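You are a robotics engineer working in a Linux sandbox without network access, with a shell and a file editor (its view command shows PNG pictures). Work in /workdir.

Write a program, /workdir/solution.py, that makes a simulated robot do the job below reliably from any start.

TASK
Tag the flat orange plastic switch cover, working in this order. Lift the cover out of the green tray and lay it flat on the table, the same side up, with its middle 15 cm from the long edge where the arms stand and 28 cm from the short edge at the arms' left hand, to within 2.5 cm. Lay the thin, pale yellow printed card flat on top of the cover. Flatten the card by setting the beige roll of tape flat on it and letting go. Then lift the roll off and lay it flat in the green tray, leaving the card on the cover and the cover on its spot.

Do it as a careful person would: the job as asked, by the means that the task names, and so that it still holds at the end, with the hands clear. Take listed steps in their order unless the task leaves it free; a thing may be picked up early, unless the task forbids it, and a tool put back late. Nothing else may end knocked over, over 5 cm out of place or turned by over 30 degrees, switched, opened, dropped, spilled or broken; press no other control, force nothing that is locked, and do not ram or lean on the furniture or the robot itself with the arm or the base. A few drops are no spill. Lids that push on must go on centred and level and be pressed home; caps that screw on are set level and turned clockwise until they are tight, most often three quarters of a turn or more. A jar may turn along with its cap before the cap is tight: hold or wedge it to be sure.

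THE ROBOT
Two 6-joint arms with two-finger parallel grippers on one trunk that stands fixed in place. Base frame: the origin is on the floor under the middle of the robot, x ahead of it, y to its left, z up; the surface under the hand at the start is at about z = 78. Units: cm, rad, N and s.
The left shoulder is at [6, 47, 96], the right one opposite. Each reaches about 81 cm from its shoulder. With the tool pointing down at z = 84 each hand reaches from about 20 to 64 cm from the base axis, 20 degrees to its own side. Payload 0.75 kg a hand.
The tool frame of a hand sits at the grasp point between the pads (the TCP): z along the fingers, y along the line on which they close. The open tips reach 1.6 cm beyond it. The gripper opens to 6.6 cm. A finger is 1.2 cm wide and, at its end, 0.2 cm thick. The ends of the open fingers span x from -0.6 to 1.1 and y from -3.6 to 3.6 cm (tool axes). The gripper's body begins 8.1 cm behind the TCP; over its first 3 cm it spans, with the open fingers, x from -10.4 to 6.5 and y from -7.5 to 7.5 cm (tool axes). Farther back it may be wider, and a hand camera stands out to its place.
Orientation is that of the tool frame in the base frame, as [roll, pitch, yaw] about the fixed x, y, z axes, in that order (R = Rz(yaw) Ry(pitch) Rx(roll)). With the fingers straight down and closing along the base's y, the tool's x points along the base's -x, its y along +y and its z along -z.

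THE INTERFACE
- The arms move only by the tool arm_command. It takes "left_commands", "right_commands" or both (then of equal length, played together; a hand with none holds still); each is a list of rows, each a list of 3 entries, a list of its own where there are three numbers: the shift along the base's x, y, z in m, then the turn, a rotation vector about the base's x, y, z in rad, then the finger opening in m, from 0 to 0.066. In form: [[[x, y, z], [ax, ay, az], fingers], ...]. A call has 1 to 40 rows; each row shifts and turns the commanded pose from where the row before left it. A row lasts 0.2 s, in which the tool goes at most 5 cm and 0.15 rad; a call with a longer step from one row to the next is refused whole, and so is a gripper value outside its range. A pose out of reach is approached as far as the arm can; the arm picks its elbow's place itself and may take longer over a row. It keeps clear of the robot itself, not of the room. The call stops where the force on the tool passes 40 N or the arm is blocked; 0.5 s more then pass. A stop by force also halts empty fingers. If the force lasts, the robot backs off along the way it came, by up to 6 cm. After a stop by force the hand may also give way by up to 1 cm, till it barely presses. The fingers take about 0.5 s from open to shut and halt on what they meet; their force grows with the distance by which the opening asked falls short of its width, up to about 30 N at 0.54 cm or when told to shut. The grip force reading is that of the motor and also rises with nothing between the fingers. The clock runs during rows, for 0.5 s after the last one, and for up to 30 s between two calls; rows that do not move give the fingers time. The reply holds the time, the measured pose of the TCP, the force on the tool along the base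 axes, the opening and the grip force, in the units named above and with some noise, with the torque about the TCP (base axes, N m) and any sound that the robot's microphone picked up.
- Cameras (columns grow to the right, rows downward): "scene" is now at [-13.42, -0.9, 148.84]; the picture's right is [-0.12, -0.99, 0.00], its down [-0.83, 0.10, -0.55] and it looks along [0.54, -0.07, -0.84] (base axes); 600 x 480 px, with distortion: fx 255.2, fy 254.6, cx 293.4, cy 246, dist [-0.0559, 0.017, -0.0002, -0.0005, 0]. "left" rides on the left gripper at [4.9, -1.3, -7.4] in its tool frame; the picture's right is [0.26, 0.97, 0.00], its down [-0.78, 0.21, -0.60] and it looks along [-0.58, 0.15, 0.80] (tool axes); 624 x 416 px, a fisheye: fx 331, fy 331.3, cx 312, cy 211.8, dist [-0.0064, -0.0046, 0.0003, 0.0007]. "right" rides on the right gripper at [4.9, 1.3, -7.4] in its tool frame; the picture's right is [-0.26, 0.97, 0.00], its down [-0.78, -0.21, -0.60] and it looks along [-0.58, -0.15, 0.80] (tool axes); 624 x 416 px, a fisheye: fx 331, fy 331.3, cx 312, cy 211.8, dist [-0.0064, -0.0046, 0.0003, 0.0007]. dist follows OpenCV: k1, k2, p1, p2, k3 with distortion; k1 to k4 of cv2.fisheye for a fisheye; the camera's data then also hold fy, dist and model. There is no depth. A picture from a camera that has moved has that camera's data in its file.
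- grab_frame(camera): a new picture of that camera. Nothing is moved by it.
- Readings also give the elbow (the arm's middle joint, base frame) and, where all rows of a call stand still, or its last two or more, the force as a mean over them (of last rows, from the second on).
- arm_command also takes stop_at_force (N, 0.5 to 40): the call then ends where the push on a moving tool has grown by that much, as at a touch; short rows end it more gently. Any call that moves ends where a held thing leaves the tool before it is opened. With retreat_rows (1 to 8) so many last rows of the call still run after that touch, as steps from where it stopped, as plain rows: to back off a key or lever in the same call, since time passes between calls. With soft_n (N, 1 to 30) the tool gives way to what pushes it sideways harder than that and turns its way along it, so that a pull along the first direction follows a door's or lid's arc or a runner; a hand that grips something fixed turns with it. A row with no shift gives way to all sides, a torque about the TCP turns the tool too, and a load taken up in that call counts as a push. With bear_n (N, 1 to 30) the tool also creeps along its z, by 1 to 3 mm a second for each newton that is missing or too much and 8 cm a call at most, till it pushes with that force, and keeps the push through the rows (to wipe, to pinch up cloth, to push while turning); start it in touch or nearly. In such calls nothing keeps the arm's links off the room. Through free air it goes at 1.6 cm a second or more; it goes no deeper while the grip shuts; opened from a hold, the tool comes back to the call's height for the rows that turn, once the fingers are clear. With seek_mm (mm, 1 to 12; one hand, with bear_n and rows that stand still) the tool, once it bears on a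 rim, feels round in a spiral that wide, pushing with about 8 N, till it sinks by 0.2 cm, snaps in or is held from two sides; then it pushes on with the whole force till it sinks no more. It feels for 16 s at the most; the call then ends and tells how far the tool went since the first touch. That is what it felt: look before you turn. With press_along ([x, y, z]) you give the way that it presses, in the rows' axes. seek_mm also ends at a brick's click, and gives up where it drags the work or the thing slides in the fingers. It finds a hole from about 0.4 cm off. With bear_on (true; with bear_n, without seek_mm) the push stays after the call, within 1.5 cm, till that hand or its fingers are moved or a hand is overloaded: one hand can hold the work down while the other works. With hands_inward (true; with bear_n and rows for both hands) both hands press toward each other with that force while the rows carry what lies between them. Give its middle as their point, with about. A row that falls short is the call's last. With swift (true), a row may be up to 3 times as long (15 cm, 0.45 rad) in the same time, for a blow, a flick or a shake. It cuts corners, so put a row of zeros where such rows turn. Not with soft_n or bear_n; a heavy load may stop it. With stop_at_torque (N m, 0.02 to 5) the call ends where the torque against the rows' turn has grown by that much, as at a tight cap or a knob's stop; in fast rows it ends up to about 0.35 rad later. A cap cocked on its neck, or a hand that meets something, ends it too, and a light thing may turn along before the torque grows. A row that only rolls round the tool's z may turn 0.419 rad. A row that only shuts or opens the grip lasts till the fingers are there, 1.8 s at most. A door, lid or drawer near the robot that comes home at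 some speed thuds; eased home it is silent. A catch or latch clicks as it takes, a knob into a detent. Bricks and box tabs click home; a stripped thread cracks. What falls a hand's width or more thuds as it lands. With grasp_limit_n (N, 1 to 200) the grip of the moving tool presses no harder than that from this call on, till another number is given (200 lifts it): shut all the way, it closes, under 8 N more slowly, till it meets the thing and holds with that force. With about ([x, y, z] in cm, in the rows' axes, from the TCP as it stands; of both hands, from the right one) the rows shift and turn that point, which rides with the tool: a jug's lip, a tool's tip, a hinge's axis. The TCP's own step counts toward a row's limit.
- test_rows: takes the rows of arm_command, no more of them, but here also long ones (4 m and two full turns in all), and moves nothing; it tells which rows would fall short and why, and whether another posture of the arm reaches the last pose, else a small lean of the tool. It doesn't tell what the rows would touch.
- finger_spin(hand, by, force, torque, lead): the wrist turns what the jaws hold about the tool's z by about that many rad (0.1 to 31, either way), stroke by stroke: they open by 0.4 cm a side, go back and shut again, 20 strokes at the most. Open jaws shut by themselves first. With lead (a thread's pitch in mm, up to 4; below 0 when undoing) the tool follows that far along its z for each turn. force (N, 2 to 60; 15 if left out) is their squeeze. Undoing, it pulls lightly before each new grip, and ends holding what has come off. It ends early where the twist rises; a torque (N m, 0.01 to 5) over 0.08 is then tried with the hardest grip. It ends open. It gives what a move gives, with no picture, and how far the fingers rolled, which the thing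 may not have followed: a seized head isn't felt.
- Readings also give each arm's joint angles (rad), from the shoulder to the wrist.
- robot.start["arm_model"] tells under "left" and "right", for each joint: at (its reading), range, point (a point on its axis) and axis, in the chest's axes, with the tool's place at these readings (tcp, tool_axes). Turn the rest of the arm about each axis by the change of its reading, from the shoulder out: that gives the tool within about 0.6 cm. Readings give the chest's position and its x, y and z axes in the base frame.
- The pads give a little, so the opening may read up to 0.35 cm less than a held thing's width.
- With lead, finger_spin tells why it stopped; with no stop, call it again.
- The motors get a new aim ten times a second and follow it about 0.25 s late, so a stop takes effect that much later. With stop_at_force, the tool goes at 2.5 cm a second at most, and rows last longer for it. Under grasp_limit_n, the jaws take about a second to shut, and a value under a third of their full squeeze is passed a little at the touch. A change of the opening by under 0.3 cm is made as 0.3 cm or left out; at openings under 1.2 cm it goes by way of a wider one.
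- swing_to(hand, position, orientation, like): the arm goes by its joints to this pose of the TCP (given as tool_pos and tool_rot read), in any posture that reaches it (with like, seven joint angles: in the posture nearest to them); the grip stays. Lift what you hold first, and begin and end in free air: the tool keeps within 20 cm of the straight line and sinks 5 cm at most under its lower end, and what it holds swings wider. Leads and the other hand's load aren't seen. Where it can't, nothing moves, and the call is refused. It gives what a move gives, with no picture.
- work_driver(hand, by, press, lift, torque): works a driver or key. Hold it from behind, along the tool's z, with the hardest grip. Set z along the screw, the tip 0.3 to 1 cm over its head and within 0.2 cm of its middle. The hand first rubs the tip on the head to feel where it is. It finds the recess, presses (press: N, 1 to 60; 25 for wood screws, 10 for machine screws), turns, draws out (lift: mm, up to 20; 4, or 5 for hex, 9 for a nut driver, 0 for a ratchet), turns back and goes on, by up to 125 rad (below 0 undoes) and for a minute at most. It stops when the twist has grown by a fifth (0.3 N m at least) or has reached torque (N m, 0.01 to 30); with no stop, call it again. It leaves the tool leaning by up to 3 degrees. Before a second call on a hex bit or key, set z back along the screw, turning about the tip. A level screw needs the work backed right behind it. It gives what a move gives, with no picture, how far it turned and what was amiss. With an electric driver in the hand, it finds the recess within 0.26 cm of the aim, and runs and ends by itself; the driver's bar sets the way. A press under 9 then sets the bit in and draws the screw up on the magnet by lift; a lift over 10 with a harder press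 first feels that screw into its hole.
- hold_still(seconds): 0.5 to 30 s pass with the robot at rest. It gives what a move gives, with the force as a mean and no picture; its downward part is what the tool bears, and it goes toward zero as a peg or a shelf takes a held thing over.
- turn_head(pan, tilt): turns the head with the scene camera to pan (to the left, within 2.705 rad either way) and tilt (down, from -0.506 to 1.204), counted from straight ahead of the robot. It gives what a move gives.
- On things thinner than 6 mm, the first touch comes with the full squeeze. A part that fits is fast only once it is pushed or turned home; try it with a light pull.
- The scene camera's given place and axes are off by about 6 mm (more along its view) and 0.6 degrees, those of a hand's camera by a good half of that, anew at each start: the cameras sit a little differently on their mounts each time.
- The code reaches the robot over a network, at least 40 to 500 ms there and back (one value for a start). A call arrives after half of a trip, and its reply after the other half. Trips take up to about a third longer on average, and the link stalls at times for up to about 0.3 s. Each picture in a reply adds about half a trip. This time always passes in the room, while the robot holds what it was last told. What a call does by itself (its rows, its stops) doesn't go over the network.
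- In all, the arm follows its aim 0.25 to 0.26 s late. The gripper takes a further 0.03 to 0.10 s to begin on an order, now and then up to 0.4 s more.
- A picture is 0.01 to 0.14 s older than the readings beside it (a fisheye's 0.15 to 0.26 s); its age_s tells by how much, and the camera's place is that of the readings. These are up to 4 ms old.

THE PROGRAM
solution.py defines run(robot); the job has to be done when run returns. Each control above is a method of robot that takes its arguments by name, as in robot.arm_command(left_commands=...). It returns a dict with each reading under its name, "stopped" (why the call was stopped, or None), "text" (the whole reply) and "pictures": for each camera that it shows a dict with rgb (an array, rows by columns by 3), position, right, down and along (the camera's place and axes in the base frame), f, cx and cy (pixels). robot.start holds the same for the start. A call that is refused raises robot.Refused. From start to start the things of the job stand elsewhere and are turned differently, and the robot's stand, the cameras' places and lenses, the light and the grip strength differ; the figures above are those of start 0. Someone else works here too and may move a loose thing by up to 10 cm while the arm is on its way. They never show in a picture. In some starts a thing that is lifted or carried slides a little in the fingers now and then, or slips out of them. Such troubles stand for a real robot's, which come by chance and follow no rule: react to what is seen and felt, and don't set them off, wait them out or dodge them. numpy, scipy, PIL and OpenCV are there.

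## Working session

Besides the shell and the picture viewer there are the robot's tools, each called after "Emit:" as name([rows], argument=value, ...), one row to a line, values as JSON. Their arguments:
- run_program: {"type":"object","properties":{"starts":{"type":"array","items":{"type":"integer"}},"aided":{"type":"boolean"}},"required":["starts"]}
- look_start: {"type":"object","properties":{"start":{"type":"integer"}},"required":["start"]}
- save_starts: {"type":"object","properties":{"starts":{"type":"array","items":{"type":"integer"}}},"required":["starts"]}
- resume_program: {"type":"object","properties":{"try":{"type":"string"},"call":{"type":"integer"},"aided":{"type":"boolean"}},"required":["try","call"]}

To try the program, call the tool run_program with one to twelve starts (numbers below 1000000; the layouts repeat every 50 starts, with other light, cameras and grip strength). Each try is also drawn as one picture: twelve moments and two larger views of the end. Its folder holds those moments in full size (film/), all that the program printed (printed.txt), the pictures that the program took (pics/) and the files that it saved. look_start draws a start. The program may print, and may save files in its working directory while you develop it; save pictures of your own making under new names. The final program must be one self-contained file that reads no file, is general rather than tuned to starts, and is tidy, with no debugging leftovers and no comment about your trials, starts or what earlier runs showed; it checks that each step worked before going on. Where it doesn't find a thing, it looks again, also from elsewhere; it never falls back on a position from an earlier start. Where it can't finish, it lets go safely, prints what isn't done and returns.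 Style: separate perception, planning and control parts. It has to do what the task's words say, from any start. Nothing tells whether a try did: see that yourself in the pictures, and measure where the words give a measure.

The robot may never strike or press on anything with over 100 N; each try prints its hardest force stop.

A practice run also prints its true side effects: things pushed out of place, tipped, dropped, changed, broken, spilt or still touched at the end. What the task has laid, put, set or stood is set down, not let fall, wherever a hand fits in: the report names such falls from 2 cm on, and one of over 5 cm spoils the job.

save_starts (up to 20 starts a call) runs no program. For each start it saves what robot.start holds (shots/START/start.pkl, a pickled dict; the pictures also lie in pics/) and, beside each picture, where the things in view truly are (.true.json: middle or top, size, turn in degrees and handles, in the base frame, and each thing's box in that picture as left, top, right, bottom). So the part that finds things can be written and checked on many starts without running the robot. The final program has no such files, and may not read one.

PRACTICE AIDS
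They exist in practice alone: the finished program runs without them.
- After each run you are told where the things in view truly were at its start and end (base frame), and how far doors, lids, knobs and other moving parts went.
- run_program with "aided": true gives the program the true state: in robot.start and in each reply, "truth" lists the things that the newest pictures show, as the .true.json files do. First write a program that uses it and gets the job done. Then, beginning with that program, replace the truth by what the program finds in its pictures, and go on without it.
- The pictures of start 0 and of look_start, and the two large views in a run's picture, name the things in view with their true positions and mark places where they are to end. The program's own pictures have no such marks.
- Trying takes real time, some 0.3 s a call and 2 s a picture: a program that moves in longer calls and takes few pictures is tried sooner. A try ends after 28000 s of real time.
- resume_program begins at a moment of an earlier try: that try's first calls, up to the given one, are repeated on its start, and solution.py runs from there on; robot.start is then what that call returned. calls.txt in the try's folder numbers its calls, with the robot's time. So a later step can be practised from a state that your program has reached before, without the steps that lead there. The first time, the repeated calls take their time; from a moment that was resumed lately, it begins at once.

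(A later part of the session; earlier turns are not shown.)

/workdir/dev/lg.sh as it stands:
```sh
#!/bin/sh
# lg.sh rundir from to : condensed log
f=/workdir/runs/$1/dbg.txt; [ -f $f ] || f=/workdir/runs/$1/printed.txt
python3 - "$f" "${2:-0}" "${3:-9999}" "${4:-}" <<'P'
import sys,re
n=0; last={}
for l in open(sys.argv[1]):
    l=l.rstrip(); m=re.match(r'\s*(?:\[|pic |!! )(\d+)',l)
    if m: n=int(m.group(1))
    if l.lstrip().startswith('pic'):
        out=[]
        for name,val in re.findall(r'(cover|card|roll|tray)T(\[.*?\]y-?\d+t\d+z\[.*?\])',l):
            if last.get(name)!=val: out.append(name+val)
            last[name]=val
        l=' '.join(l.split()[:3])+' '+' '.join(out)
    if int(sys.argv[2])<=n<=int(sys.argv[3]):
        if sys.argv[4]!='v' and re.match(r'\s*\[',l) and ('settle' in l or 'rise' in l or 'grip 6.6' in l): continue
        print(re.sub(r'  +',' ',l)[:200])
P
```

```bash
cd /workdir; dev/lg.sh 012_start8 0 100 | cut -c1-190 | head -90
```

```text
pic 4 scene cover[50.0, -30.3, 79.7]y0t0z[78.8, 80.6] card[68.7, 17.5, 78.0]y111t0z[78.0, 78.0] roll[46.2, 15.0, 80.4]y166t0z[78.0, 82.8]
SURVEY corner [36.29 30.8 78. ]y-1 tray[ 15.14 -60.43 -0. ]y0 cover[ 15.29 -60.64 0.8 ]y-0 card[ 34.04 -12.08 0. ]y-69 roll[ 11.05 -15.05 0. ]y-4
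LEG cover right tilt28lo [ 50.52 -30.1 78.8 ]y-1 -> [50.8 2.54 78. ]y45
 [6 t13] r at[ 43.4 -30.17 87.73] w6.59 swing_to err[-0.22 -0.21 -0.53][-0.6 0.4 -0.4] q [ 0.55 0.14 2.13 -0.55 0.53 1. ]
pic 7 right 
 locate cover exp [ 50.52 -30.1 78.8 ]y-1 -> [ 50.11 -30.76 78.8 ]y-1 lean[-0.4 -1.4 0.3] rise0.23 vis1.00 m1.00 odd0.6
 [8 t15] r at[ 47.34 -30.56 85.48] w6.59 pick err[-0.24 0.15 -0.18][0.2 0.2 0.5]
pic 10 right cover[52.8, -31.5, 79.7]y-1t0z[78.8, 80.6]
 locate cover exp [ 50.11 -30.76 78.8 ]y-1 -> None nofit
Setback: the right hand doesn't see the cover where it was
 [11 t19] r at[ 47.3 -30.81 86.77] w6.59 let_go err[ 0.22 -0.06 0.2 ][-0. -0.4 -0.9]
pic 15 scene 
SURVEY corner [36.3 31.03 78. ]y-1 tray[ 15.41 -60.6 -0. ]y1 cover[ 18.36 -61.96 0.8 ]y-0 card[ 34.09 -12.16 0. ]y-68 roll[ 11.12 -15.24 0. ]y-2
LEG cover right tilt0lo [ 53.3 -31.31 78.8 ]y-1 -> [44.3 -5. 78. ]y-45
 [17 t30] r at[ 50.43 -31.42 89.77] w6.59 swing_to err[-0.37 -0.16 -0.83][-0.3 0.7 0.1] q [0.33 0.5 1.42 0.02 1.26 0.35]
pic 18 right 
 locate cover exp [ 53.3 -31.31 78.8 ]y-1 -> [ 52.79 -31.48 78.8 ]y-1 lean[-0.6 -1.6 0.2] rise0.08 vis1.00 m1.00 odd0.3
 [19 t32] r at[ 53.09 -31.25 86.05] w6.59 pick err[-0.14 0.24 -0.15][-0.2 -0.3 -0.1]
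pic 24 right 
 locate cover exp [ 52.79 -31.48 78.8 ]y-1 -> [ 52.68 -31.53 78.8 ]y-1 lean[-1. -1.1 0.2] rise0.06 vis0.69 m1.00 odd0.6
 [25 t39] r at[ 53.1 -31.51 80.85] w6.59 pick err[-0.03 0.03 0. ][-0.4 0.1 -0.1]
 [26 t41] r at[ 53.11 -31.48 80.81] w5.89 grip 0.0 32.6
 [27 t42] r at[ 53.04 -31.45 83.39] w5.89 put err[-0.07 0.03 -0.42][-0.1 0.7 0. ]
pic 28 right cover[52.7, -31.4, 82.3]y-1t1z[81.3, 83.2]
 inspect cover rel [ 0.06 -0.03 -0.01][ 0.1 -0.3 -0. ] vis0.57 m1.00 odd0.0
 [29 t46] r at[ 49.51 -20.27 89.4 ] w5.89 put err[0.36 0.04 0.46][-0.7 -1.2 -0. ]
pic 30 right cover[49.3, -20.1, 88.3]y-19t1z[87.3, 89.3]
 inspect cover rel [ 0.05 0.05 -0.08][-0.2 0.4 -0. ] vis0.57 m0.99 odd0.1
 [31 t50] r at[45.32 -9.27 84.22] w5.89 put err[ 0.03 -0.11 -0.2 ][-1.2 -0.3 0. ]
pic 32 right cover[45.1, -8.9, 83.1]y-38t1z[82.1, 84.2]
 inspect cover rel [-0.05 -0.01 0.02][-0.4 -0.1 -0.1] vis0.57 m1.00 odd0.0
 [33 t52] r at[43.95 -5.44 83. ] w5.89 put err[ 0.02 0.06 -0.07][-0.1 -0.4 0. ]
pic 34 right cover[43.7, -5.0, 81.9]y-44t1z[80.9, 82.9]
 inspect cover rel [ 0.04 0.04 -0.01][ 0.4 0.2 -0. ] vis0.57 m0.99 odd0.1
pic 35 scene 
 inspect cover rel [-0.31 0.41 0. ][ 0. -0. 1.5] vis0.72 m0.87 odd0.0
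 [38 t59] r at[43.67 -5.75 80.03] w5.89 touch_down F [-0.48, 0.58, 8.07]
 [40 t63] r at[43.7 -5.65 86.34] w6.59 put err[ 0.11 0.1 -0.72][-0.2 0.2 -0.3]
pic 43 scene cover[43.4, -5.3, 78.9]y-44t0z[78.0, 79.8]
SURVEY corner [36.29 30.8 78. ]y-1 tray[ 15.15 -60.43 -0. ]y0 cover[ 8.32 -35.53 -0. ]y-44 card[ 34.05 -12.07 0. ]y-69 roll[ 11.06 -15.05 0. ]y-2
LEG cover right tilt28lo [43.98 -4.87 78. ]y135 -> [50.8 2.54 78. ]y45
 [45 t76] r at[48.73 -9.98 86.19] w6.59 swing_to err[-0.17 -0.27 -1.27][-0.8 2.4 -0.3] q [ 0.55 1.04 0.62 0.48 1.65 -1.8 ]
pic 46 right 
 locate cover exp [43.98 -4.87 78. ]y135 -> [43.57 -5.43 78. ]y135 lean[-0.2 -0.3 -0.3] rise-0.16 vis1.00 m1.00 odd0.3
 [47 t78] r at[45.35 -7.22 84.59] w6.59 pick err[-0.02 -0.02 -0.27][-0.3 0.4 0.2]
pic 49 right 
 locate cover exp [43.57 -5.43 78. ]y135 -> [43.63 -5.47 78. ]y135 lean[-0.3 -0.7 -0.3] rise-0.03 vis0.66 m1.00 odd0.7
 [50 t82] r at[43.54 -5.45 80.49] w6.59 pick err[-0.11 0.04 0.33][ 0.4 -0.2 0.1]
 [51 t83] r at[43.52 -5.44 80.42] w5.89 grip 0.0 32.7
 [52 t85] r at[43.24 -5.54 82.57] w5.89 put err[-0.28 -0.1 -0.85][-0.6 0.9 -0.2]
pic 53 right cover[43.1, -5.4, 81.1]y-44t1z[80.1, 82.1]
 inspect cover rel [-0.01 -0.06 0.05][ 0.7 -0.1 0.2] vis0.53 m0.87 odd0.1
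 !! 54 arm_command stopped=stopped in row 7 (right hand): the held thing left the tool; the commanded pose is now the measured one [('stopped in row 7 (right hand)', 'the held thing left the
Setback: the right arm was stopped: stopped in row 7 (right hand): the held thing left the tool; the commanded pose is now the measured one
 [55 t90] r at[45.86 -4.27 85.87] w0.00 let_go err[-0.29 0.12 -1.47][-0.8 1.2 0.2]
pic 59 scene cover[45.5, -2.6, 78.9]y-77t0z[78.0, 79.8]
SURVEY corner [36.29 30.8 78. ]y-1 tray[ 15.14 -60.43 -0. ]y0 cover[ 10.48 -32.7 -0. ]y-77 card[ 34.03 -12.08 0. ]y-68 roll[ 11.05 -15.05 0. ]y-3
LEG cover right tilt35lo [46.2 -2.08 78. ]y102 -> [50.8 2.54 78. ]y30
 [61 t105] r at[ 47.47 -10.15 85.46] w6.56 swing_to err[-0.39 -0.47 -1.1 ][-0.3 1.9 -0.4] q [ 0.53 0.72 1.3 0.69 1.06 -1.57]
pic 62 right 
 locate cover exp [46.2 -2.08 78. ]y102 -> [45.92 -2.64 78. ]y102 lean[-0.4 -0.6 -0.3] rise-0.08 vis1.00 m1.00 odd0.2
 [63 t107] r at[46.61 -5.81 84.52] w6.56 pick err[ 0. 0. -0.05][-0.2 -0.2 0.1]
pic 65 right 
 locate cover exp [45.92 -2.64 78. ]y102 -> [45.82 -2.74 78. ]y102 lean[-0.7 -0.4 -0.3] rise-0.02 vis0.68 m0.99 odd0.5
pic 68 right 
 locate cover exp [45.82 -2.74 78. ]y102 -> [45.84 -2.74 78. ]y102 lean[-0.7 -0.3 -0.3] rise-0.01 vis0.68 m1.00 odd0.1
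 [69 t114] r at[45.79 -3.03 80.42] w6.56 pick err[-0.09 -0.15 0.28][ 0.1 -0.1 0.1]
 [70 t116] r at[45.96 -2.86 80.43] w5.89 grip 0.0 32.8
 [71 t117] r at[45.9 -2.7 83. ] w5.89 put err[-0.06 0.16 -0.43][-0.3 0.6 0.1]
pic 72 right cover[45.6, -2.3, 81.2]y-77t2z[80.1, 82.3]
 inspect cover rel [ 0.11 -0.06 -0.36][-1.5 -0.5 -0.1] vis0.54 m0.71 odd0.3
 [73 t120] r at[48.18 -0.41 84.32] w5.89 put err[0.27 0.22 0.34][-1.2 -1.3 0.3]
pic 74 right cover[48.1, 0.1, 82.7]y-110t2z[81.5, 83.8]
 inspect cover rel [ 0.04 -0.01 0.07][ 1.1 -0.9 -0.3] vis0.53 m1.00 odd0.2
 [75 t123] r at[49.87 1.52 84.48] w5.89 put err[-0.06 0. 0.24][-1.4 -0.9 -0.4]
pic 76 right cover[49.9, 2.0, 83.0]y-143t2z[81.9, 84.2]
 inspect cover rel [ 0.07 -0. 0.03][-0.1 -0.2 0. ] vis0.54 m1.00 odd0.0
 [77 t125] r at[49.92 1.63 86.9 ] w5.89 put err[ 0.05 0.11 -0.58][-0.3 0.3 0.1]
pic 78 right cover[50.0, 2.1, 85.5]y-143t2z[84.4, 86.6]
 inspect cover rel [-0.03 0.04 0.06][ 0.3 -0.1 -0.1] vis0.54 m1.00 odd0.1
 [79 t127] r at[50.19 2.04 90.35] w5.89 put err[0.27 0.41 0.45][ 0.7 -0.3 -0.1]
pic 80 right cover[50.3, 2.5, 88.9]y-144t3z[87.8, 90.1]
 inspect cover rel [ 0. -0.01 -0.04][ 0.2 -0.1 0.1] vis0.54 m1.00 odd0.0
 [81 t129] r at[50.23 2.14 93.42] w5.89 put err[0.04 0.1 0.07][ 0. -0. -0.1]
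pic 82 right cover[50.4, 2.6, 92.0]y-144t3z[90.8, 93.2]
 inspect cover rel [ 0.01 -0.01 -0. ][ 0.1 -0. -0. ] vis0.54 m0.98 odd0.0
 [83 t130] r at[50.3 2.2 96.4] w5.89 put err[ 0.07 0.06 -0.02][ 0.1 -0.1 -0.1]
pic 84 right cover[50.5, 2.6, 95.0]y-144t3z[93.8, 96.2]
 inspect cover rel [-0.01 0.03 -0.01][-0. 0. 0.1] vis0.54 m1.00 odd0.0
 [85 t132] r at[50.21 2.32 99.74] w5.89 put err[-0.09 0.12 0.34][ 0.5 -0.1 0.2]
```

View /workdir/runs/012_start8/film.png

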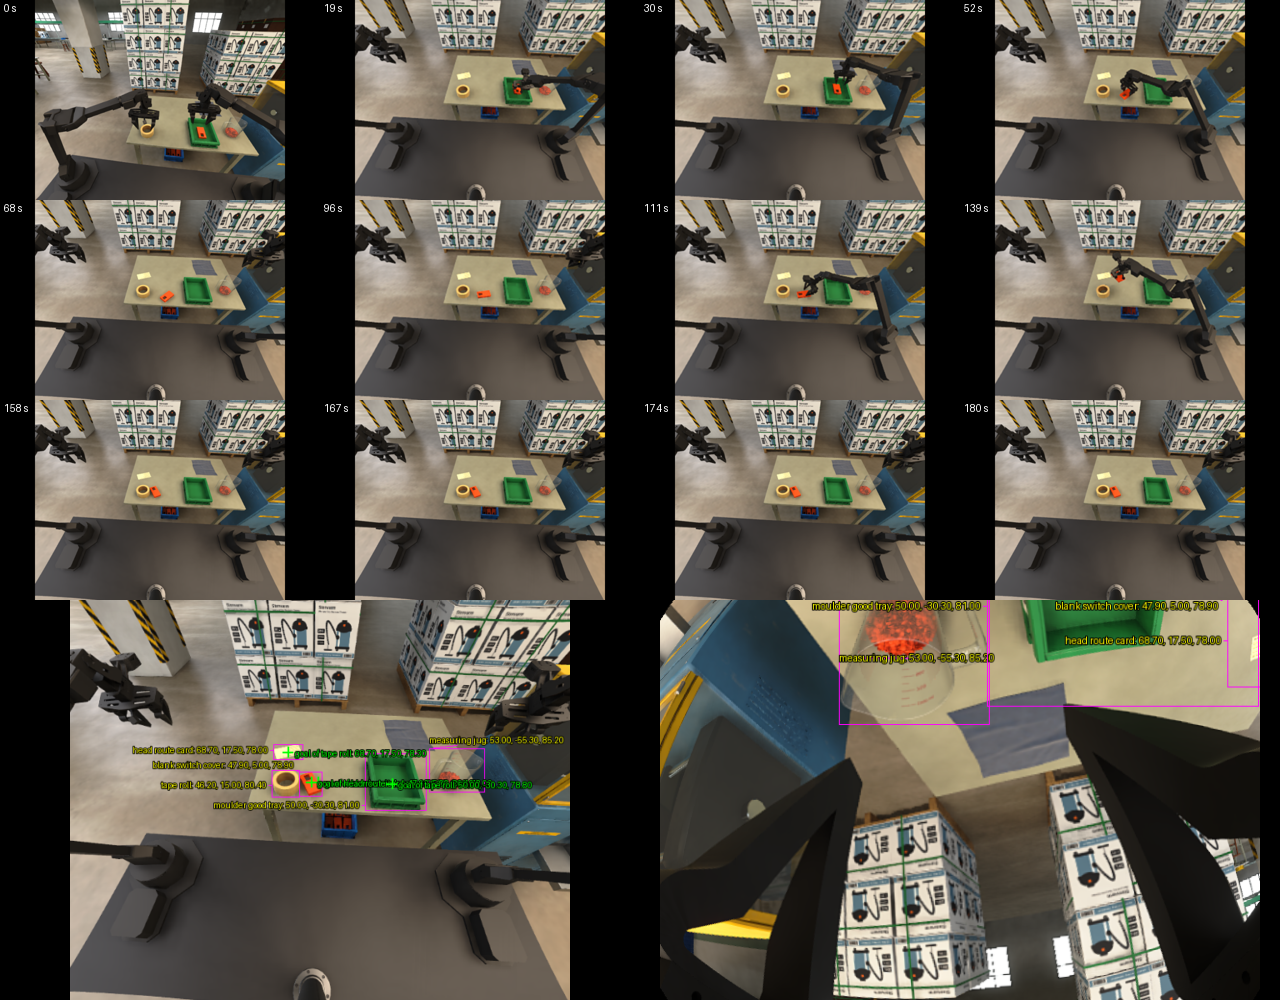

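```bash
cd /workdir; dev/lg.sh 012_start8 86 110 | cut -c1-230 | head -20; echo; for s in 3 7; do grep -n -B2 "doesn't see" runs/012_start$s/dbg.txt | head -8 | cut -c1-170; done; python3 dev/fr.py list 0.85 '012_start3' '012_start7' | head -30
```

```text
pic 86 right cover[50.4, 2.7, 98.3]y-144t3z[97.1, 99.5]
 inspect cover rel [ 0. -0.05 -0. ][-0.2 -0.1 -0. ] vis0.54 m1.00 odd0.0
 [87 t134] r at[ 50.28 2.32 102.73] w5.89 put err[ 0.07 0. -0.01][-0. -0.2 -0.2]
pic 88 right cover[50.5, 2.7, 101.3]y-144t3z[100.1, 102.5]
 inspect cover rel [0.02 0.02 0. ][0.2 0. 0. ] vis0.54 m1.00 odd0.0
Setback: no way was found to carry the cover
 !! 89 arm_command stopped=stopped in row 10 (right hand): the force on the tool passed its limit at 40 N (the readings are from after the stop); the commanded pose is now the measured one [('stops so
 !! 90 arm_command stopped=None [('stops so far', '1, the hardest at 40 N')]
 !! 91 arm_command stopped=None [('stops so far', '1, the hardest at 40 N')]
 !! 92 arm_command stopped=None [('stops so far', '1, the hardest at 40 N')]
 !! 93 arm_command stopped=None [('stops so far', '1, the hardest at 40 N')]
 [93 t144] r at[50.25 2.44 91.69] w5.89 touch_down F [12.92, 16.16, 3.92]
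 !! 94 arm_command stopped=None [('heard', 'thud'), ('stops so far', '1, the hardest at 40 N')]
 !! 95 arm_command stopped=None [('stops so far', '1, the hardest at 40 N')]
 [95 t149] r at[48.62 1.24 95.45] w6.59 let_go err[0.2 0. 0.53][ 0.3 -0.2 -0.6]
 !! 96 arm_command stopped=None [('stops so far', '1, the hardest at 40 N')]
 !! 97 arm_command stopped=None [('stops so far', '1, the hardest at 40 N')]
 !! 98 turn_head stopped=None [('stops so far', '1, the hardest at 40 N')]
pic 99 scene cover[47.9, 5.0, 78.9]y-153t180z[78.0, 79.8]
SURVEY corner [36.29 30.8 78. ]y-1 tray[ 15.15 -60.44 -0. ]y0 cover[ 12.72 -25.12 0. ]y29 card[ 34.06 -12.06 0. ]y-68 roll[ 11.04 -15.09 0. ]y-8

56-   pic 52 left coverT[45.4, -2.7, 78.9]y31t0z[78.0, 79.8] cardT[57.7, 21.3, 78.0]y-43t0z[78.0, 78.0] rollT[35.7, 14.7, 80.4]y-13t0z[78.0, 82.8]
57-  locate card exp [58.6  22.09 78.  ]y-43 -> None nofit
58:Setback: the left hand doesn't see the card where it was
--
68-   pic 61 left coverT[45.4, -2.7, 78.9]y31t0z[78.0, 79.8] cardT[57.7, 21.3, 78.0]y-43t0z[78.0, 78.0] rollT[35.7, 14.7, 80.4]y-13t0z[78.0, 82.8]
69-  locate card exp [58.6  22.09 78.  ]y-43 -> None nofit
70:Setback: the left hand doesn't see the card where it was
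--
54-   pic 51 left coverT[45.1, -3.2, 78.9]y89t0z[78.0, 79.8] cardT[63.7, 20.5, 78.0]y-120t0z[78.0, 78.0] rollT[45.9, 14.3, 80.4]y35t0z[78.0, 82.8]
55-  locate card exp [62.73 20.45 78.  ]y62 -> None nofit
56:Setback: the left hand doesn't see the card where it was
--
66-   pic 60 left coverT[45.1, -3.2, 78.9]y89t0z[78.0, 79.8] cardT[63.7, 20.5, 78.0]y-120t0z[78.0, 78.0] rollT[45.9, 14.3, 80.4]y35t0z[78.0, 82.8]
67-  locate card exp [62.72 20.45 78.  ]y62 -> None nofit
68:Setback: the left hand doesn't see the card where it was
--
012_start3:39 s card t0.001 NONE vis0.79 m0.67 odd0.0 d[ 0.2 -0.   0. ] r[-0. -0. -2.]
012_start3:52 l card t0.08 NONE vis0.60 m1.00 odd1.1 d[-0.9 -5.   0.3] r[-5.  2. -4.]
012_start3:61 l card t0.08 NONE vis0.58 m1.00 odd1.1 d[-0.9 -4.7  0.3] r[-5.  2. -4.]
012_start3:70 l card t0.08 NONE vis0.56 m1.00 odd1.1 d[-0.9 -4.6  0.3] r[-5.  2. -4.]
012_start3:79 l card t0.08 NONE vis0.56 m1.00 odd1.1 d[-0.8 -4.6  0.3] r[-5.  2. -3.]
012_start3:88 l card t0.08 NONE vis0.57 m1.00 odd1.1 d[-0.8 -4.6  0.3] r[-5.  2. -3.]
012_start3:97 l card t0.08 NONE vis0.56 m1.00 odd1.1 d[-0.8 -4.6  0.3] r[-5.  2. -3.]
012_start3:115 l cover t0.08 OK vis0.55 m0.82 odd2.8 d[ 2.5 -0.8  2.4] r[-6. -6.  7.]
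012_start3:132 l roll t0.08 OK vis0.96 m0.77 odd1.2 d[ 0.5 -0.3 -0.9] r[ -1.   3. -14.]
012_start3:135 l roll t0.02 OK vis0.75 m0.81 odd1.2 d[-0.2 -0.2  0.2] r[  1.  -1. -20.]
012_start3:149 r roll t0.08 OK vis0.85 m0.80 odd0.6 d[0.1 0.7 0.2] r[-2. -0. -1.]
012_start3:157 r roll t0.15 OK vis0.50 m0.76 odd0.0 d[ 0.2  0.3 -0. ] r[-0. -0.  5.]
012_start3:159 r roll t0.15 OK vis0.50 m0.77 odd0.0 d[ 0. -0. -0.] r[ 0. -0. -7.]
012_start3:161 r roll t0.15 OK vis0.51 m0.84 odd0.1 d[-0.  0.  0.] r[ 0. -0.  3.]
012_start3:175 r roll t0.08 OK vis0.96 m0.75 odd1.0 d[-0.1  0.2  0.4] r[-1.  1. 11.]
012_start3:180 r roll t0.02 OK vis0.78 m0.81 odd2.0 d[ 0.   0.4 -0.3] r[-1. -1.  0.]
012_start3:184 r roll t0.02 OK vis0.80 m0.79 odd0.6 d[ 0.1 -0.1 -0. ] r[-0. -1.  0.]
012_start3:189 r roll t0.15 OK vis0.53 m0.71 odd0.3 d[0.7 0.2 0.2] r[-2. -1. 26.]
012_start3:191 r roll t0.15 OK vis0.54 m0.77 odd0.3 d[ 0.  -0.1 -0. ] r[-2. -1. -8.]
012_start3:193 r roll t0.15 OK vis0.54 m0.75 odd0.1 d[ 0. -0.  0.] r[ 0. -0.  0.]
012_start3:195 r roll t0.15 OK vis0.53 m0.77 odd0.1 d[-0.  0. -0.] r[-0.  0.  1.]
012_start3:197 r roll t0.15 OK vis0.53 m0.75 odd0.0 d[-0. -0.  0.] r[-0.  0.  1.]
012_start7:38 s card t0.001 NONE vis0.62 m0.68 odd0.0 d[-0.  -0.3  0. ] r[-0. -0. -2.]
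012_start7:51 l card t0.08 NONE vis0.90 m1.00 odd1.5 d[ 4.9 -2.2  1.1] r[-3. -2.  4.]
012_start7:60 l card t0.08 NONE vis1.00 m1.00 odd1.6 d[ 4.8 -2.3  1.1] r[-4. -2.  3.]
012_start7:69 l card t0.08 NONE vis1.00 m1.00 odd1.5 d[ 4.8 -2.2  1.1] r[-4. -2.  4.]
012_start7:78 l card t0.08 NONE vis1.00 m1.00 odd1.6 d[ 4.8 -2.2  1.1] r[-4. -2.  4.]
012_start7:87 l card t0.08 NONE vis1.00 m1.00 odd1.5 d[ 4.8 -2.2  1.1] r[-4. -2.  4.]
012_start7:96 l card t0.08 NONE vis1.00 m1.00 odd1.5 d[ 4.7 -2.2  1.1] r[-4. -2.  4.]
012_start7:105 l card t0.08 NONE vis1.00 m1.00 odd1.5 d[ 4.7 -2.2  1.1] r[-4. -2.  4.]
```

```bash
cd /workdir; for s in 1 3 4 5; do echo "== $s"; n=$(grep -n "shows_card" runs/012_start$s/dbg.txt | head -1 | cut -d: -f1); sed -n "$((n-9)),$((n+17))p" runs/012_start$s/dbg.txt | grep -v "settle\|grip\|rise" | sed 's/ rollT.*//; s/  */ /g' | cut -c1-170; done
```

```text
== 1
 pic 51 left coverT[44.9, -8.2, 78.9]y-45t0z[78.0, 79.8] cardT[56.3, 16.5, 78.0]y-91t0z[78.0, 78.0]
 pic 53 left coverT[44.9, -8.2, 78.9]y-45t0z[78.0, 79.8] cardT[56.3, 16.5, 78.0]y-91t0z[78.0, 78.0]
 [55 t96] l at[54.33 23.43 79.77] w1.42 take_card err[ 0.06 -0.02 -0.06][ 0.2 -0. 0.1]
 pic 57 left coverT[44.9, -8.2, 78.9]y-45t0z[78.0, 79.8] cardT[56.4, 16.3, 78.9]y-91t7z[78.0, 79.9]
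 shows_card True
LAY az-7 dip32 card[44.22 -7.17 79.8 ]y141 cover[45.22 -7.3 78. ]y-44 cost4.8
 [58 t103] l at[38.03 -7.24 89.49] w0.00 lay_card err[ 0.57 0.19 -1.1 ][ 2.2 -0.1 -0.3]
 pic 59 scene coverT[44.9, -8.2, 78.9]y-45t0z[78.0, 79.8] cardT[43.5, -10.2, 86.9]y-44t30z[83.2, 90.6]
 pic 60 left coverT[44.9, -8.2, 78.9]y-45t0z[78.0, 79.8] cardT[43.5, -10.2, 86.9]y-44t30z[83.2, 90.6]
LAY az-7 dip32 card[44.12 -7.03 79.8 ]y141 cover[45.11 -7.17 78. ]y-44 cost4.8
 [61 t105] l at[39.25 -5.09 87.27] w0.00 lay_card err[-0.41 -0. -1.82][1.8 0.4 0.2]
 pic 62 scene coverT[44.9, -8.2, 78.9]y-45t0z[78.0, 79.8] cardT[44.7, -8.0, 83.5]y-44t32z[79.6, 87.4]
 [64 t111] l at[39.09 -4.8 82.82] w6.59 lay_card err[-0.22 0.24 0.28][-0. 0.3 -0.2]
 pic 65 scene coverT[45.0, -8.3, 78.9]y-45t0z[78.0, 79.8] cardT[44.6, -7.8, 79.8]y-39t0z[79.8, 79.8]
 [66 t113] l at[36.43 -4.44 82.43] w6.59 lay_card err[ 0.31 -0.03 -0.39][-0.1 -0.1 0.3]
 pic 67 scene coverT[45.0, -8.3, 78.9]y-45t0z[78.0, 79.8] cardT[44.6, -7.8, 79.8]y-39t0z[79.8, 79.8]
 [68 t115] l at[34.66 -4.44 88.64] w6.59 lay_card err[ 0.21 -0.26 0.21][-0.3 -0.3 0.1]
 pic 69 scene coverT[45.0, -8.3, 78.9]y-45t0z[78.0, 79.8] cardT[44.6, -7.8, 79.8]y-39t0z[79.8, 79.8]
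 pic 72 scene coverT[45.0, -8.3, 78.9]y-45t0z[78.0, 79.8] cardT[44.6, -7.8, 79.8]y-39t0z[79.8, 79.8]
SURVEY corner [29.94 20.52 78. ]y-0 tray[ 15.35 -59.16 -0. ]y-0 cover[ 15.18 -28.32 -0. ]y-44 card[ 14.83 -27.78 1.8 ]y-39 roll[ 5.91 -16.32 -0. ]y7
== 3
 pic 106 left coverT[45.4, -2.7, 78.9]y31t0z[78.0, 79.8] cardT[57.7, 21.3, 78.0]y-43t0z[78.0, 78.0]
 pic 108 left coverT[45.4, -2.7, 78.9]y31t0z[78.0, 79.8] cardT[57.7, 21.3, 78.0]y-43t0z[78.0, 78.0]
 [110 t200] l at[54.62 26.62 79.86] w1.45 take_card err[ 0.1 0. -0.08][ 0.2 -0. 0.2]
 pic 112 left coverT[45.4, -2.7, 78.9]y31t0z[78.0, 79.8] cardT[57.8, 21.0, 79.0]y-43t7z[78.0, 79.9]
 shows_card True
LAY az-7 dip32 card[42.77 -3.66 79.8 ]y30 cover[43.51 -3.76 78. ]y31 cost4.4
 [113 t207] l at[35.83 -5.32 90.37] w0.00 lay_card err[ 0.35 0.31 -0.37][ 2.9 -0.1 -0.3]
 pic 114 scene coverT[45.4, -2.7, 78.9]y31t0z[78.0, 79.8] cardT[41.7, -5.1, 84.6]y33t41z[79.9, 89.4]
 pic 115 left coverT[45.4, -2.7, 78.9]y31t0z[78.0, 79.8] cardT[41.7, -5.1, 84.6]y33t41z[79.9, 89.4]
LAY az-7 dip32 card[44. -3.85 79.8 ]y30 cover[44.75 -3.95 78. ]y31 cost4.4
 [116 t209] l at[38.92 -3.69 89.13] w0.00 lay_card err[-0.1 -0.09 -0.1 ][ 0.2 0.4 -0.2]
 pic 117 scene coverT[45.4, -2.7, 78.9]y31t0z[78.0, 79.8] cardT[45.4, -2.8, 85.1]y36t33z[81.2, 89.1]
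 [119 t213] l at[38.68 -3.51 82.41] w6.55 lay_card err[ 0.06 0.04 -0.13][-0.1 0. -0.3]
 pic 120 scene coverT[45.4, -2.7, 78.9]y31t0z[78.0, 79.8] cardT[48.0, -4.0, 79.8]y31t0z[79.8, 79.9]
 [121 t215] l at[35.98 -2.88 82.1 ] w6.54 lay_card err[ 0.27 0.24 -0.31][ 0.4 -0.1 -0. ]
 pic 122 scene coverT[45.4, -2.7, 78.9]y31t0z[78.0, 79.8] cardT[48.0, -4.0, 79.8]y31t0z[79.8, 79.9]
 [123 t217] l at[33.9 -2.78 88.05] w6.55 lay_card err[-0.1 -0.16 -0.05][-0.1 -0.1 0.1]
 pic 124 scene coverT[45.4, -2.7, 78.9]y31t0z[78.0, 79.8] cardT[48.0, -4.0, 79.8]y31t0z[79.8, 79.9]
 pic 127 scene coverT[45.4, -2.7, 78.9]y31t0z[78.0, 79.8] cardT[48.0, -4.0, 79.8]y31t0z[79.8, 79.9]
SURVEY corner [30.86 25.9 78. ]y-0 tray[ 11.36 -54.76 -0. ]y-1 cover[ 15.6 -27.79 -0. ]y31 card[ 17.91 -28.93 1.8 ]y30 roll[ 5.69 -10.42 -0. ]y10
== 4
 pic 54 left coverT[45.2, -7.5, 78.9]y32t0z[78.0, 79.8] cardT[61.8, 18.7, 78.0]y-9t0z[78.0, 78.0]
 pic 56 left coverT[45.2, -7.5, 78.9]y32t0z[78.0, 79.8] cardT[61.8, 18.7, 78.0]y-9t0z[78.0, 78.0]
 [58 t98] l at[57.44 21.86 79.8 ] w1.43 take_card err[ 0.1 0. -0.04][0. 0.4 0.1]
 pic 60 left coverT[45.2, -7.5, 78.9]y32t0z[78.0, 79.8] cardT[61.9, 18.5, 79.2]y-9t7z[78.2, 80.1]
 shows_card True
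LAY az-22 dip32 card[42.86 -8.16 79.8 ]y26 cover[43.78 -8.54 78. ]y31 cost4.9
 [61 t106] l at[36.7 -8.46 89.1 ] w0.00 lay_card err[ 0.44 0.23 -0.79][ 2.2 -0.4 -0.1]
 pic 62 scene coverT[45.2, -7.5, 78.9]y32t0z[78.0, 79.8] cardT[41.6, -9.2, 85.2]y29t35z[81.1, 89.3]
 pic 63 left coverT[45.2, -7.5, 78.9]y32t0z[78.0, 79.8] cardT[41.6, -9.2, 85.2]y29t35z[81.2, 89.3]
LAY az-22 dip38 card[44.01 -7.91 79.8 ]y26 cover[44.94 -8.29 78. ]y31 cost4.8
 [64 t108] l at[40.92 -7.18 89.32] w0.00 lay_card err[ 0.01 0. -0.14][0.1 0.2 0. ]
 pic 65 scene coverT[45.2, -7.5, 78.9]y32t0z[78.0, 79.8] cardT[45.6, -7.7, 85.7]y33t38z[81.2, 90.1]
 [67 t114] l at[39.93 -6.85 81.98] w6.60 lay_card err[-0.4 0.09 -0.36][ 0.5 0.3 -0.3]
 pic 68 scene coverT[45.2, -7.5, 78.9]y32t0z[78.0, 79.8] cardT[47.9, -11.6, 79.2]y32t18z[78.0, 80.4]
 [69 t117] l at[37.5 -5.62 81.85] w6.60 lay_card err[ 0.34 0.08 -0.13][ 0.3 -0. 0.1]
 pic 70 scene coverT[45.2, -7.5, 78.9]y32t0z[78.0, 79.8] cardT[47.9, -11.6, 79.2]y32t18z[78.0, 80.4]
 [71 t119] l at[35.66 -4.99 87.73] w6.60 lay_card err[ 0.01 -0.14 -0.12][-0.3 -0.3 0.2]
 pic 72 scene coverT[45.2, -7.5, 78.9]y32t0z[78.0, 79.8] cardT[47.9, -11.6, 79.2]y32t18z[78.0, 80.4]
 pic 75 scene coverT[45.2, -7.5, 78.9]y32t0z[78.0, 79.8] cardT[47.9, -11.6, 79.2]y32t18z[78.0, 80.4]
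 pic 77 scene coverT[45.2, -7.5, 78.9]y32t0z[78.0, 79.8] cardT[47.9, -11.6, 79.2]y32t18z[78.0, 80.4]
== 5
 pic 50 left coverT[44.5, -2.4, 78.9]y47t0z[78.0, 79.8] cardT[60.2, 23.5, 78.0]y171t0z[78.0, 78.0]
 pic 52 left coverT[44.5, -2.4, 78.9]y47t0z[78.0, 79.8] cardT[60.2, 23.5, 78.0]y171t0z[78.0, 78.0]
 [54 t86] l at[58.39 28.04 79.63] w1.42 take_card err[ 0.04 -0.02 -0.16][-0.1 0.1 0.1]
 pic 56 left coverT[44.5, -2.4, 78.9]y47t0z[78.0, 79.8] cardT[60.4, 23.3, 79.0]y171t7z[78.2, 79.9]
 shows_card True
LAY az-22 dip32 card[44.2 -1.74 79.8 ]y34 cover[44.89 -2.03 78. ]y47 cost5.2
 [57 t93] l at[38.28 -2.45 89.45] w0.00 lay_card err[ 0.29 0.08 -0.4 ][ 2. -0.3 -0.3]
 pic 58 scene coverT[44.5, -2.4, 78.9]y47t0z[78.0, 79.8] cardT[42.3, -3.3, 86.8]y-141t33z[83.3, 90.2]
 pic 59 left coverT[44.5, -2.4, 78.9]y47t0z[78.0, 79.8] cardT[42.3, -3.3, 86.8]y-141t33z[83.3, 90.2]
LAY az-22 dip32 card[44.03 -2.26 79.8 ]y34 cover[44.72 -2.55 78. ]y47 cost5.2
 [60 t95] l at[40.43 -1.93 87.7 ] w0.00 lay_card err[-0.19 -0.42 0.35][-0.4 0. -0.1]
 pic 61 scene coverT[44.5, -2.4, 78.9]y47t0z[78.0, 79.8] cardT[44.4, -2.9, 84.9]y-142t32z[81.4, 88.4]
 [63 t99] l at[40.76 -1.18 82.22] w6.60 lay_card err[ 0. 0.38 -0.33][ 0.7 -0.1 0.1]
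 pic 64 scene coverT[44.5, -2.4, 78.9]y47t0z[78.0, 79.8] cardT[45.9, -3.8, 79.8]y-149t0z[79.8, 79.9]
 [65 t101] l at[38.31 0.16 82.22] w6.60 lay_card err[0.32 0.19 0. ][-0. -0. 0.3]
 pic 66 scene coverT[44.5, -2.4, 78.9]y47t0z[78.0, 79.8] cardT[45.9, -3.8, 79.8]y-149t0z[79.8, 79.9]
 [67 t103] l at[36.58 0.76 88.43] w6.60 lay_card err[ 0.12 -0.17 0.21][-0.2 -0.2 0.1]
 pic 68 scene coverT[44.5, -2.4, 78.9]y47t0z[78.0, 79.8] cardT[45.9, -3.8, 79.8]y-149t0z[79.8, 79.9]
 pic 71 scene coverT[44.5, -2.4, 78.9]y47t0z[78.0, 79.8] cardT[45.9, -3.8, 79.8]y-149t0z[79.8, 79.9]
SURVEY corner [30.26 25.16 78. ]y0 tray[ 17.57 -55.38 0. ]y-0 cover[ 14.64 -27.47 -0. ]y47 card[ 16.05 -28.9 1.8 ]y31 roll[ 11.67 -15.96 0. ]y-4
```

```bash
cd /workdir; dev/lg.sh 012_start5 95 150 | cut -c1-200 | head -60
```

```text
 [98 t155] l at[39.72 -1.32 92.63] w1.92 touch_down F [21.79, -25.85, 0.79]
 [99 t157] l at[39.73 -1.33 93.01] w4.44 grip 4.42 0.1
 [100 t159] l at[39.8 -0.55 98.89] w4.44 let_go err[-0.03 -0.38 2.05][-1.6 -0.9 -0.5]
pic 104 scene cover[46.4, -4.2, 78.9]y52t0z[78.0, 79.8] card[49.8, -7.2, 79.5]y-157t13z[78.0, 80.9] roll[45.2, 1.4, 81.6]y-152t14z[77.9, 85.4]
SURVEY corner [30.26 25.16 78. ]y0 tray[ 17.57 -55.37 0. ]y-0 cover[ 14.64 -27.47 -0. ]y47 card[ 16.05 -28.9 1.8 ]y31 roll[ 15.02 -23.71 1.8 ]y-12
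LEG roll right tilt10lo [45.33 1.48 79.8 ]y108 -> [ 47.95 -30.18 78.8 ]y105
Setback: a place is out of the right arm's reach
 [106 t170] r at[ 37.91 -48.39 118.52] w6.60 let_go err[ 0.7 0.16 -0.36][0.2 0.5 0.1]
pic 110 scene 
SURVEY corner [30.26 25.16 78. ]y0 tray[ 17.57 -55.37 0. ]y-0 cover[ 14.64 -27.47 -0. ]y47 card[ 16.05 -28.9 1.8 ]y31 roll[ 15.02 -23.71 1.8 ]y6
LEG roll right tilt10lo [45.33 1.48 79.8 ]y111 -> [ 47.95 -30.18 78.8 ]y105
Setback: a place is out of the right arm's reach
 [112 t178] r at[ 37.37 -48.51 117.29] w6.60 let_go err[ 0.09 -0.06 -0.07][ 0.2 0. -0.1]
pic 116 scene 
SURVEY corner [30.26 25.38 78. ]y0 tray[ 17.69 -55.55 0. ]y-0 cover[ 14.64 -27.47 -0. ]y47 card[ 16.05 -28.9 1.8 ]y31 roll[ 15.07 -23.9 1.8 ]y24
LEG roll right tilt10lo [45.33 1.47 79.8 ]y114 -> [ 47.95 -30.18 78.8 ]y105
Setback: a place is out of the right arm's reach
 [118 t187] r at[ 37.34 -48.63 117.47] w6.60 let_go err[-0.08 -0.15 0.3 ][-0.1 -0.5 -0.1]
pic 122 scene 
SURVEY corner [30.26 25.28 78. ]y0 tray[ 17.69 -55.45 0. ]y-0 cover[ 14.64 -27.47 -0. ]y47 card[ 16.05 -28.9 1.8 ]y31 roll[ 15.07 -23.8 1.8 ]y-12
LEG roll right tilt10lo [45.33 1.47 79.8 ]y108 -> [ 47.95 -30.18 78.8 ]y105
Setback: a place is out of the right arm's reach
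 [124 t195] r at[ 37.25 -48.49 117.17] w6.60 let_go err[ 0.28 -0.04 0.15][-0.3 -0.4 -0. ]
pic 128 scene 
SURVEY corner [30. 25.16 78. ]y0 tray[ 17.72 -55.41 0. ]y-1 cover[ 14.64 -27.47 -0. ]y47 card[ 16.05 -28.9 1.8 ]y31 roll[ 15.22 -23.74 1.8 ]y-12
LEG roll right tilt10lo [45.33 1.48 79.8 ]y108 -> [ 47.96 -30.18 78.8 ]y105
Setback: a place is out of the right arm's reach
 [130 t204] r at[ 37.2 -48.57 117.29] w6.60 let_go err[ 0.03 -0.05 0.19][-0.3 -0.5 -0.1]
pic 134 scene 
SURVEY corner [30.1 25.16 78. ]y0 tray[ 17.61 -55.41 0. ]y-1 cover[ 14.64 -27.47 -0. ]y47 card[ 16.05 -28.9 1.8 ]y31 roll[ 15.13 -23.74 1.8 ]y6
LEG roll right tilt10lo [45.33 1.48 79.8 ]y111 -> [ 47.95 -30.18 78.8 ]y105
Setback: a place is out of the right arm's reach
 [136 t212] r at[ 37.17 -48.49 117.58] w6.60 let_go err[-0.12 0.07 0.24][ 0.1 -0.8 0.1]
pic 140 scene 
SURVEY corner [30.26 25.16 78. ]y0 tray[ 17.57 -55.37 0. ]y-0 cover[ 14.64 -27.47 -0. ]y47 card[ 16.05 -28.9 1.8 ]y31 roll[ 15.01 -23.7 1.8 ]y-12
LEG roll right tilt10lo [45.32 1.49 79.8 ]y108 -> [ 47.95 -30.17 78.8 ]y105
Setback: a place is out of the right arm's reach
 [142 t221] r at[ 36.93 -48.65 117.75] w6.60 let_go err[-0.34 0.01 0.74][-0.1 -1.1 -0.1]
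pic 146 scene 
SURVEY corner [30. 25.38 78. ]y0 tray[ 17.83 -55.59 0. ]y-0 cover[ 14.64 -27.47 -0. ]y47 card[ 16.05 -28.9 1.8 ]y31 roll[ 15.27 -23.92 1.8 ]y-12
LEG roll right tilt10lo [45.33 1.49 79.8 ]y108 -> [ 47.95 -30.18 78.8 ]y105
Setback: a place is out of the right arm's reach
 [148 t229] r at[ 37.03 -48.68 117.72] w6.60 let_go err[-0.18 -0.19 0.5 ][ 0.3 -1. -0. ]
```

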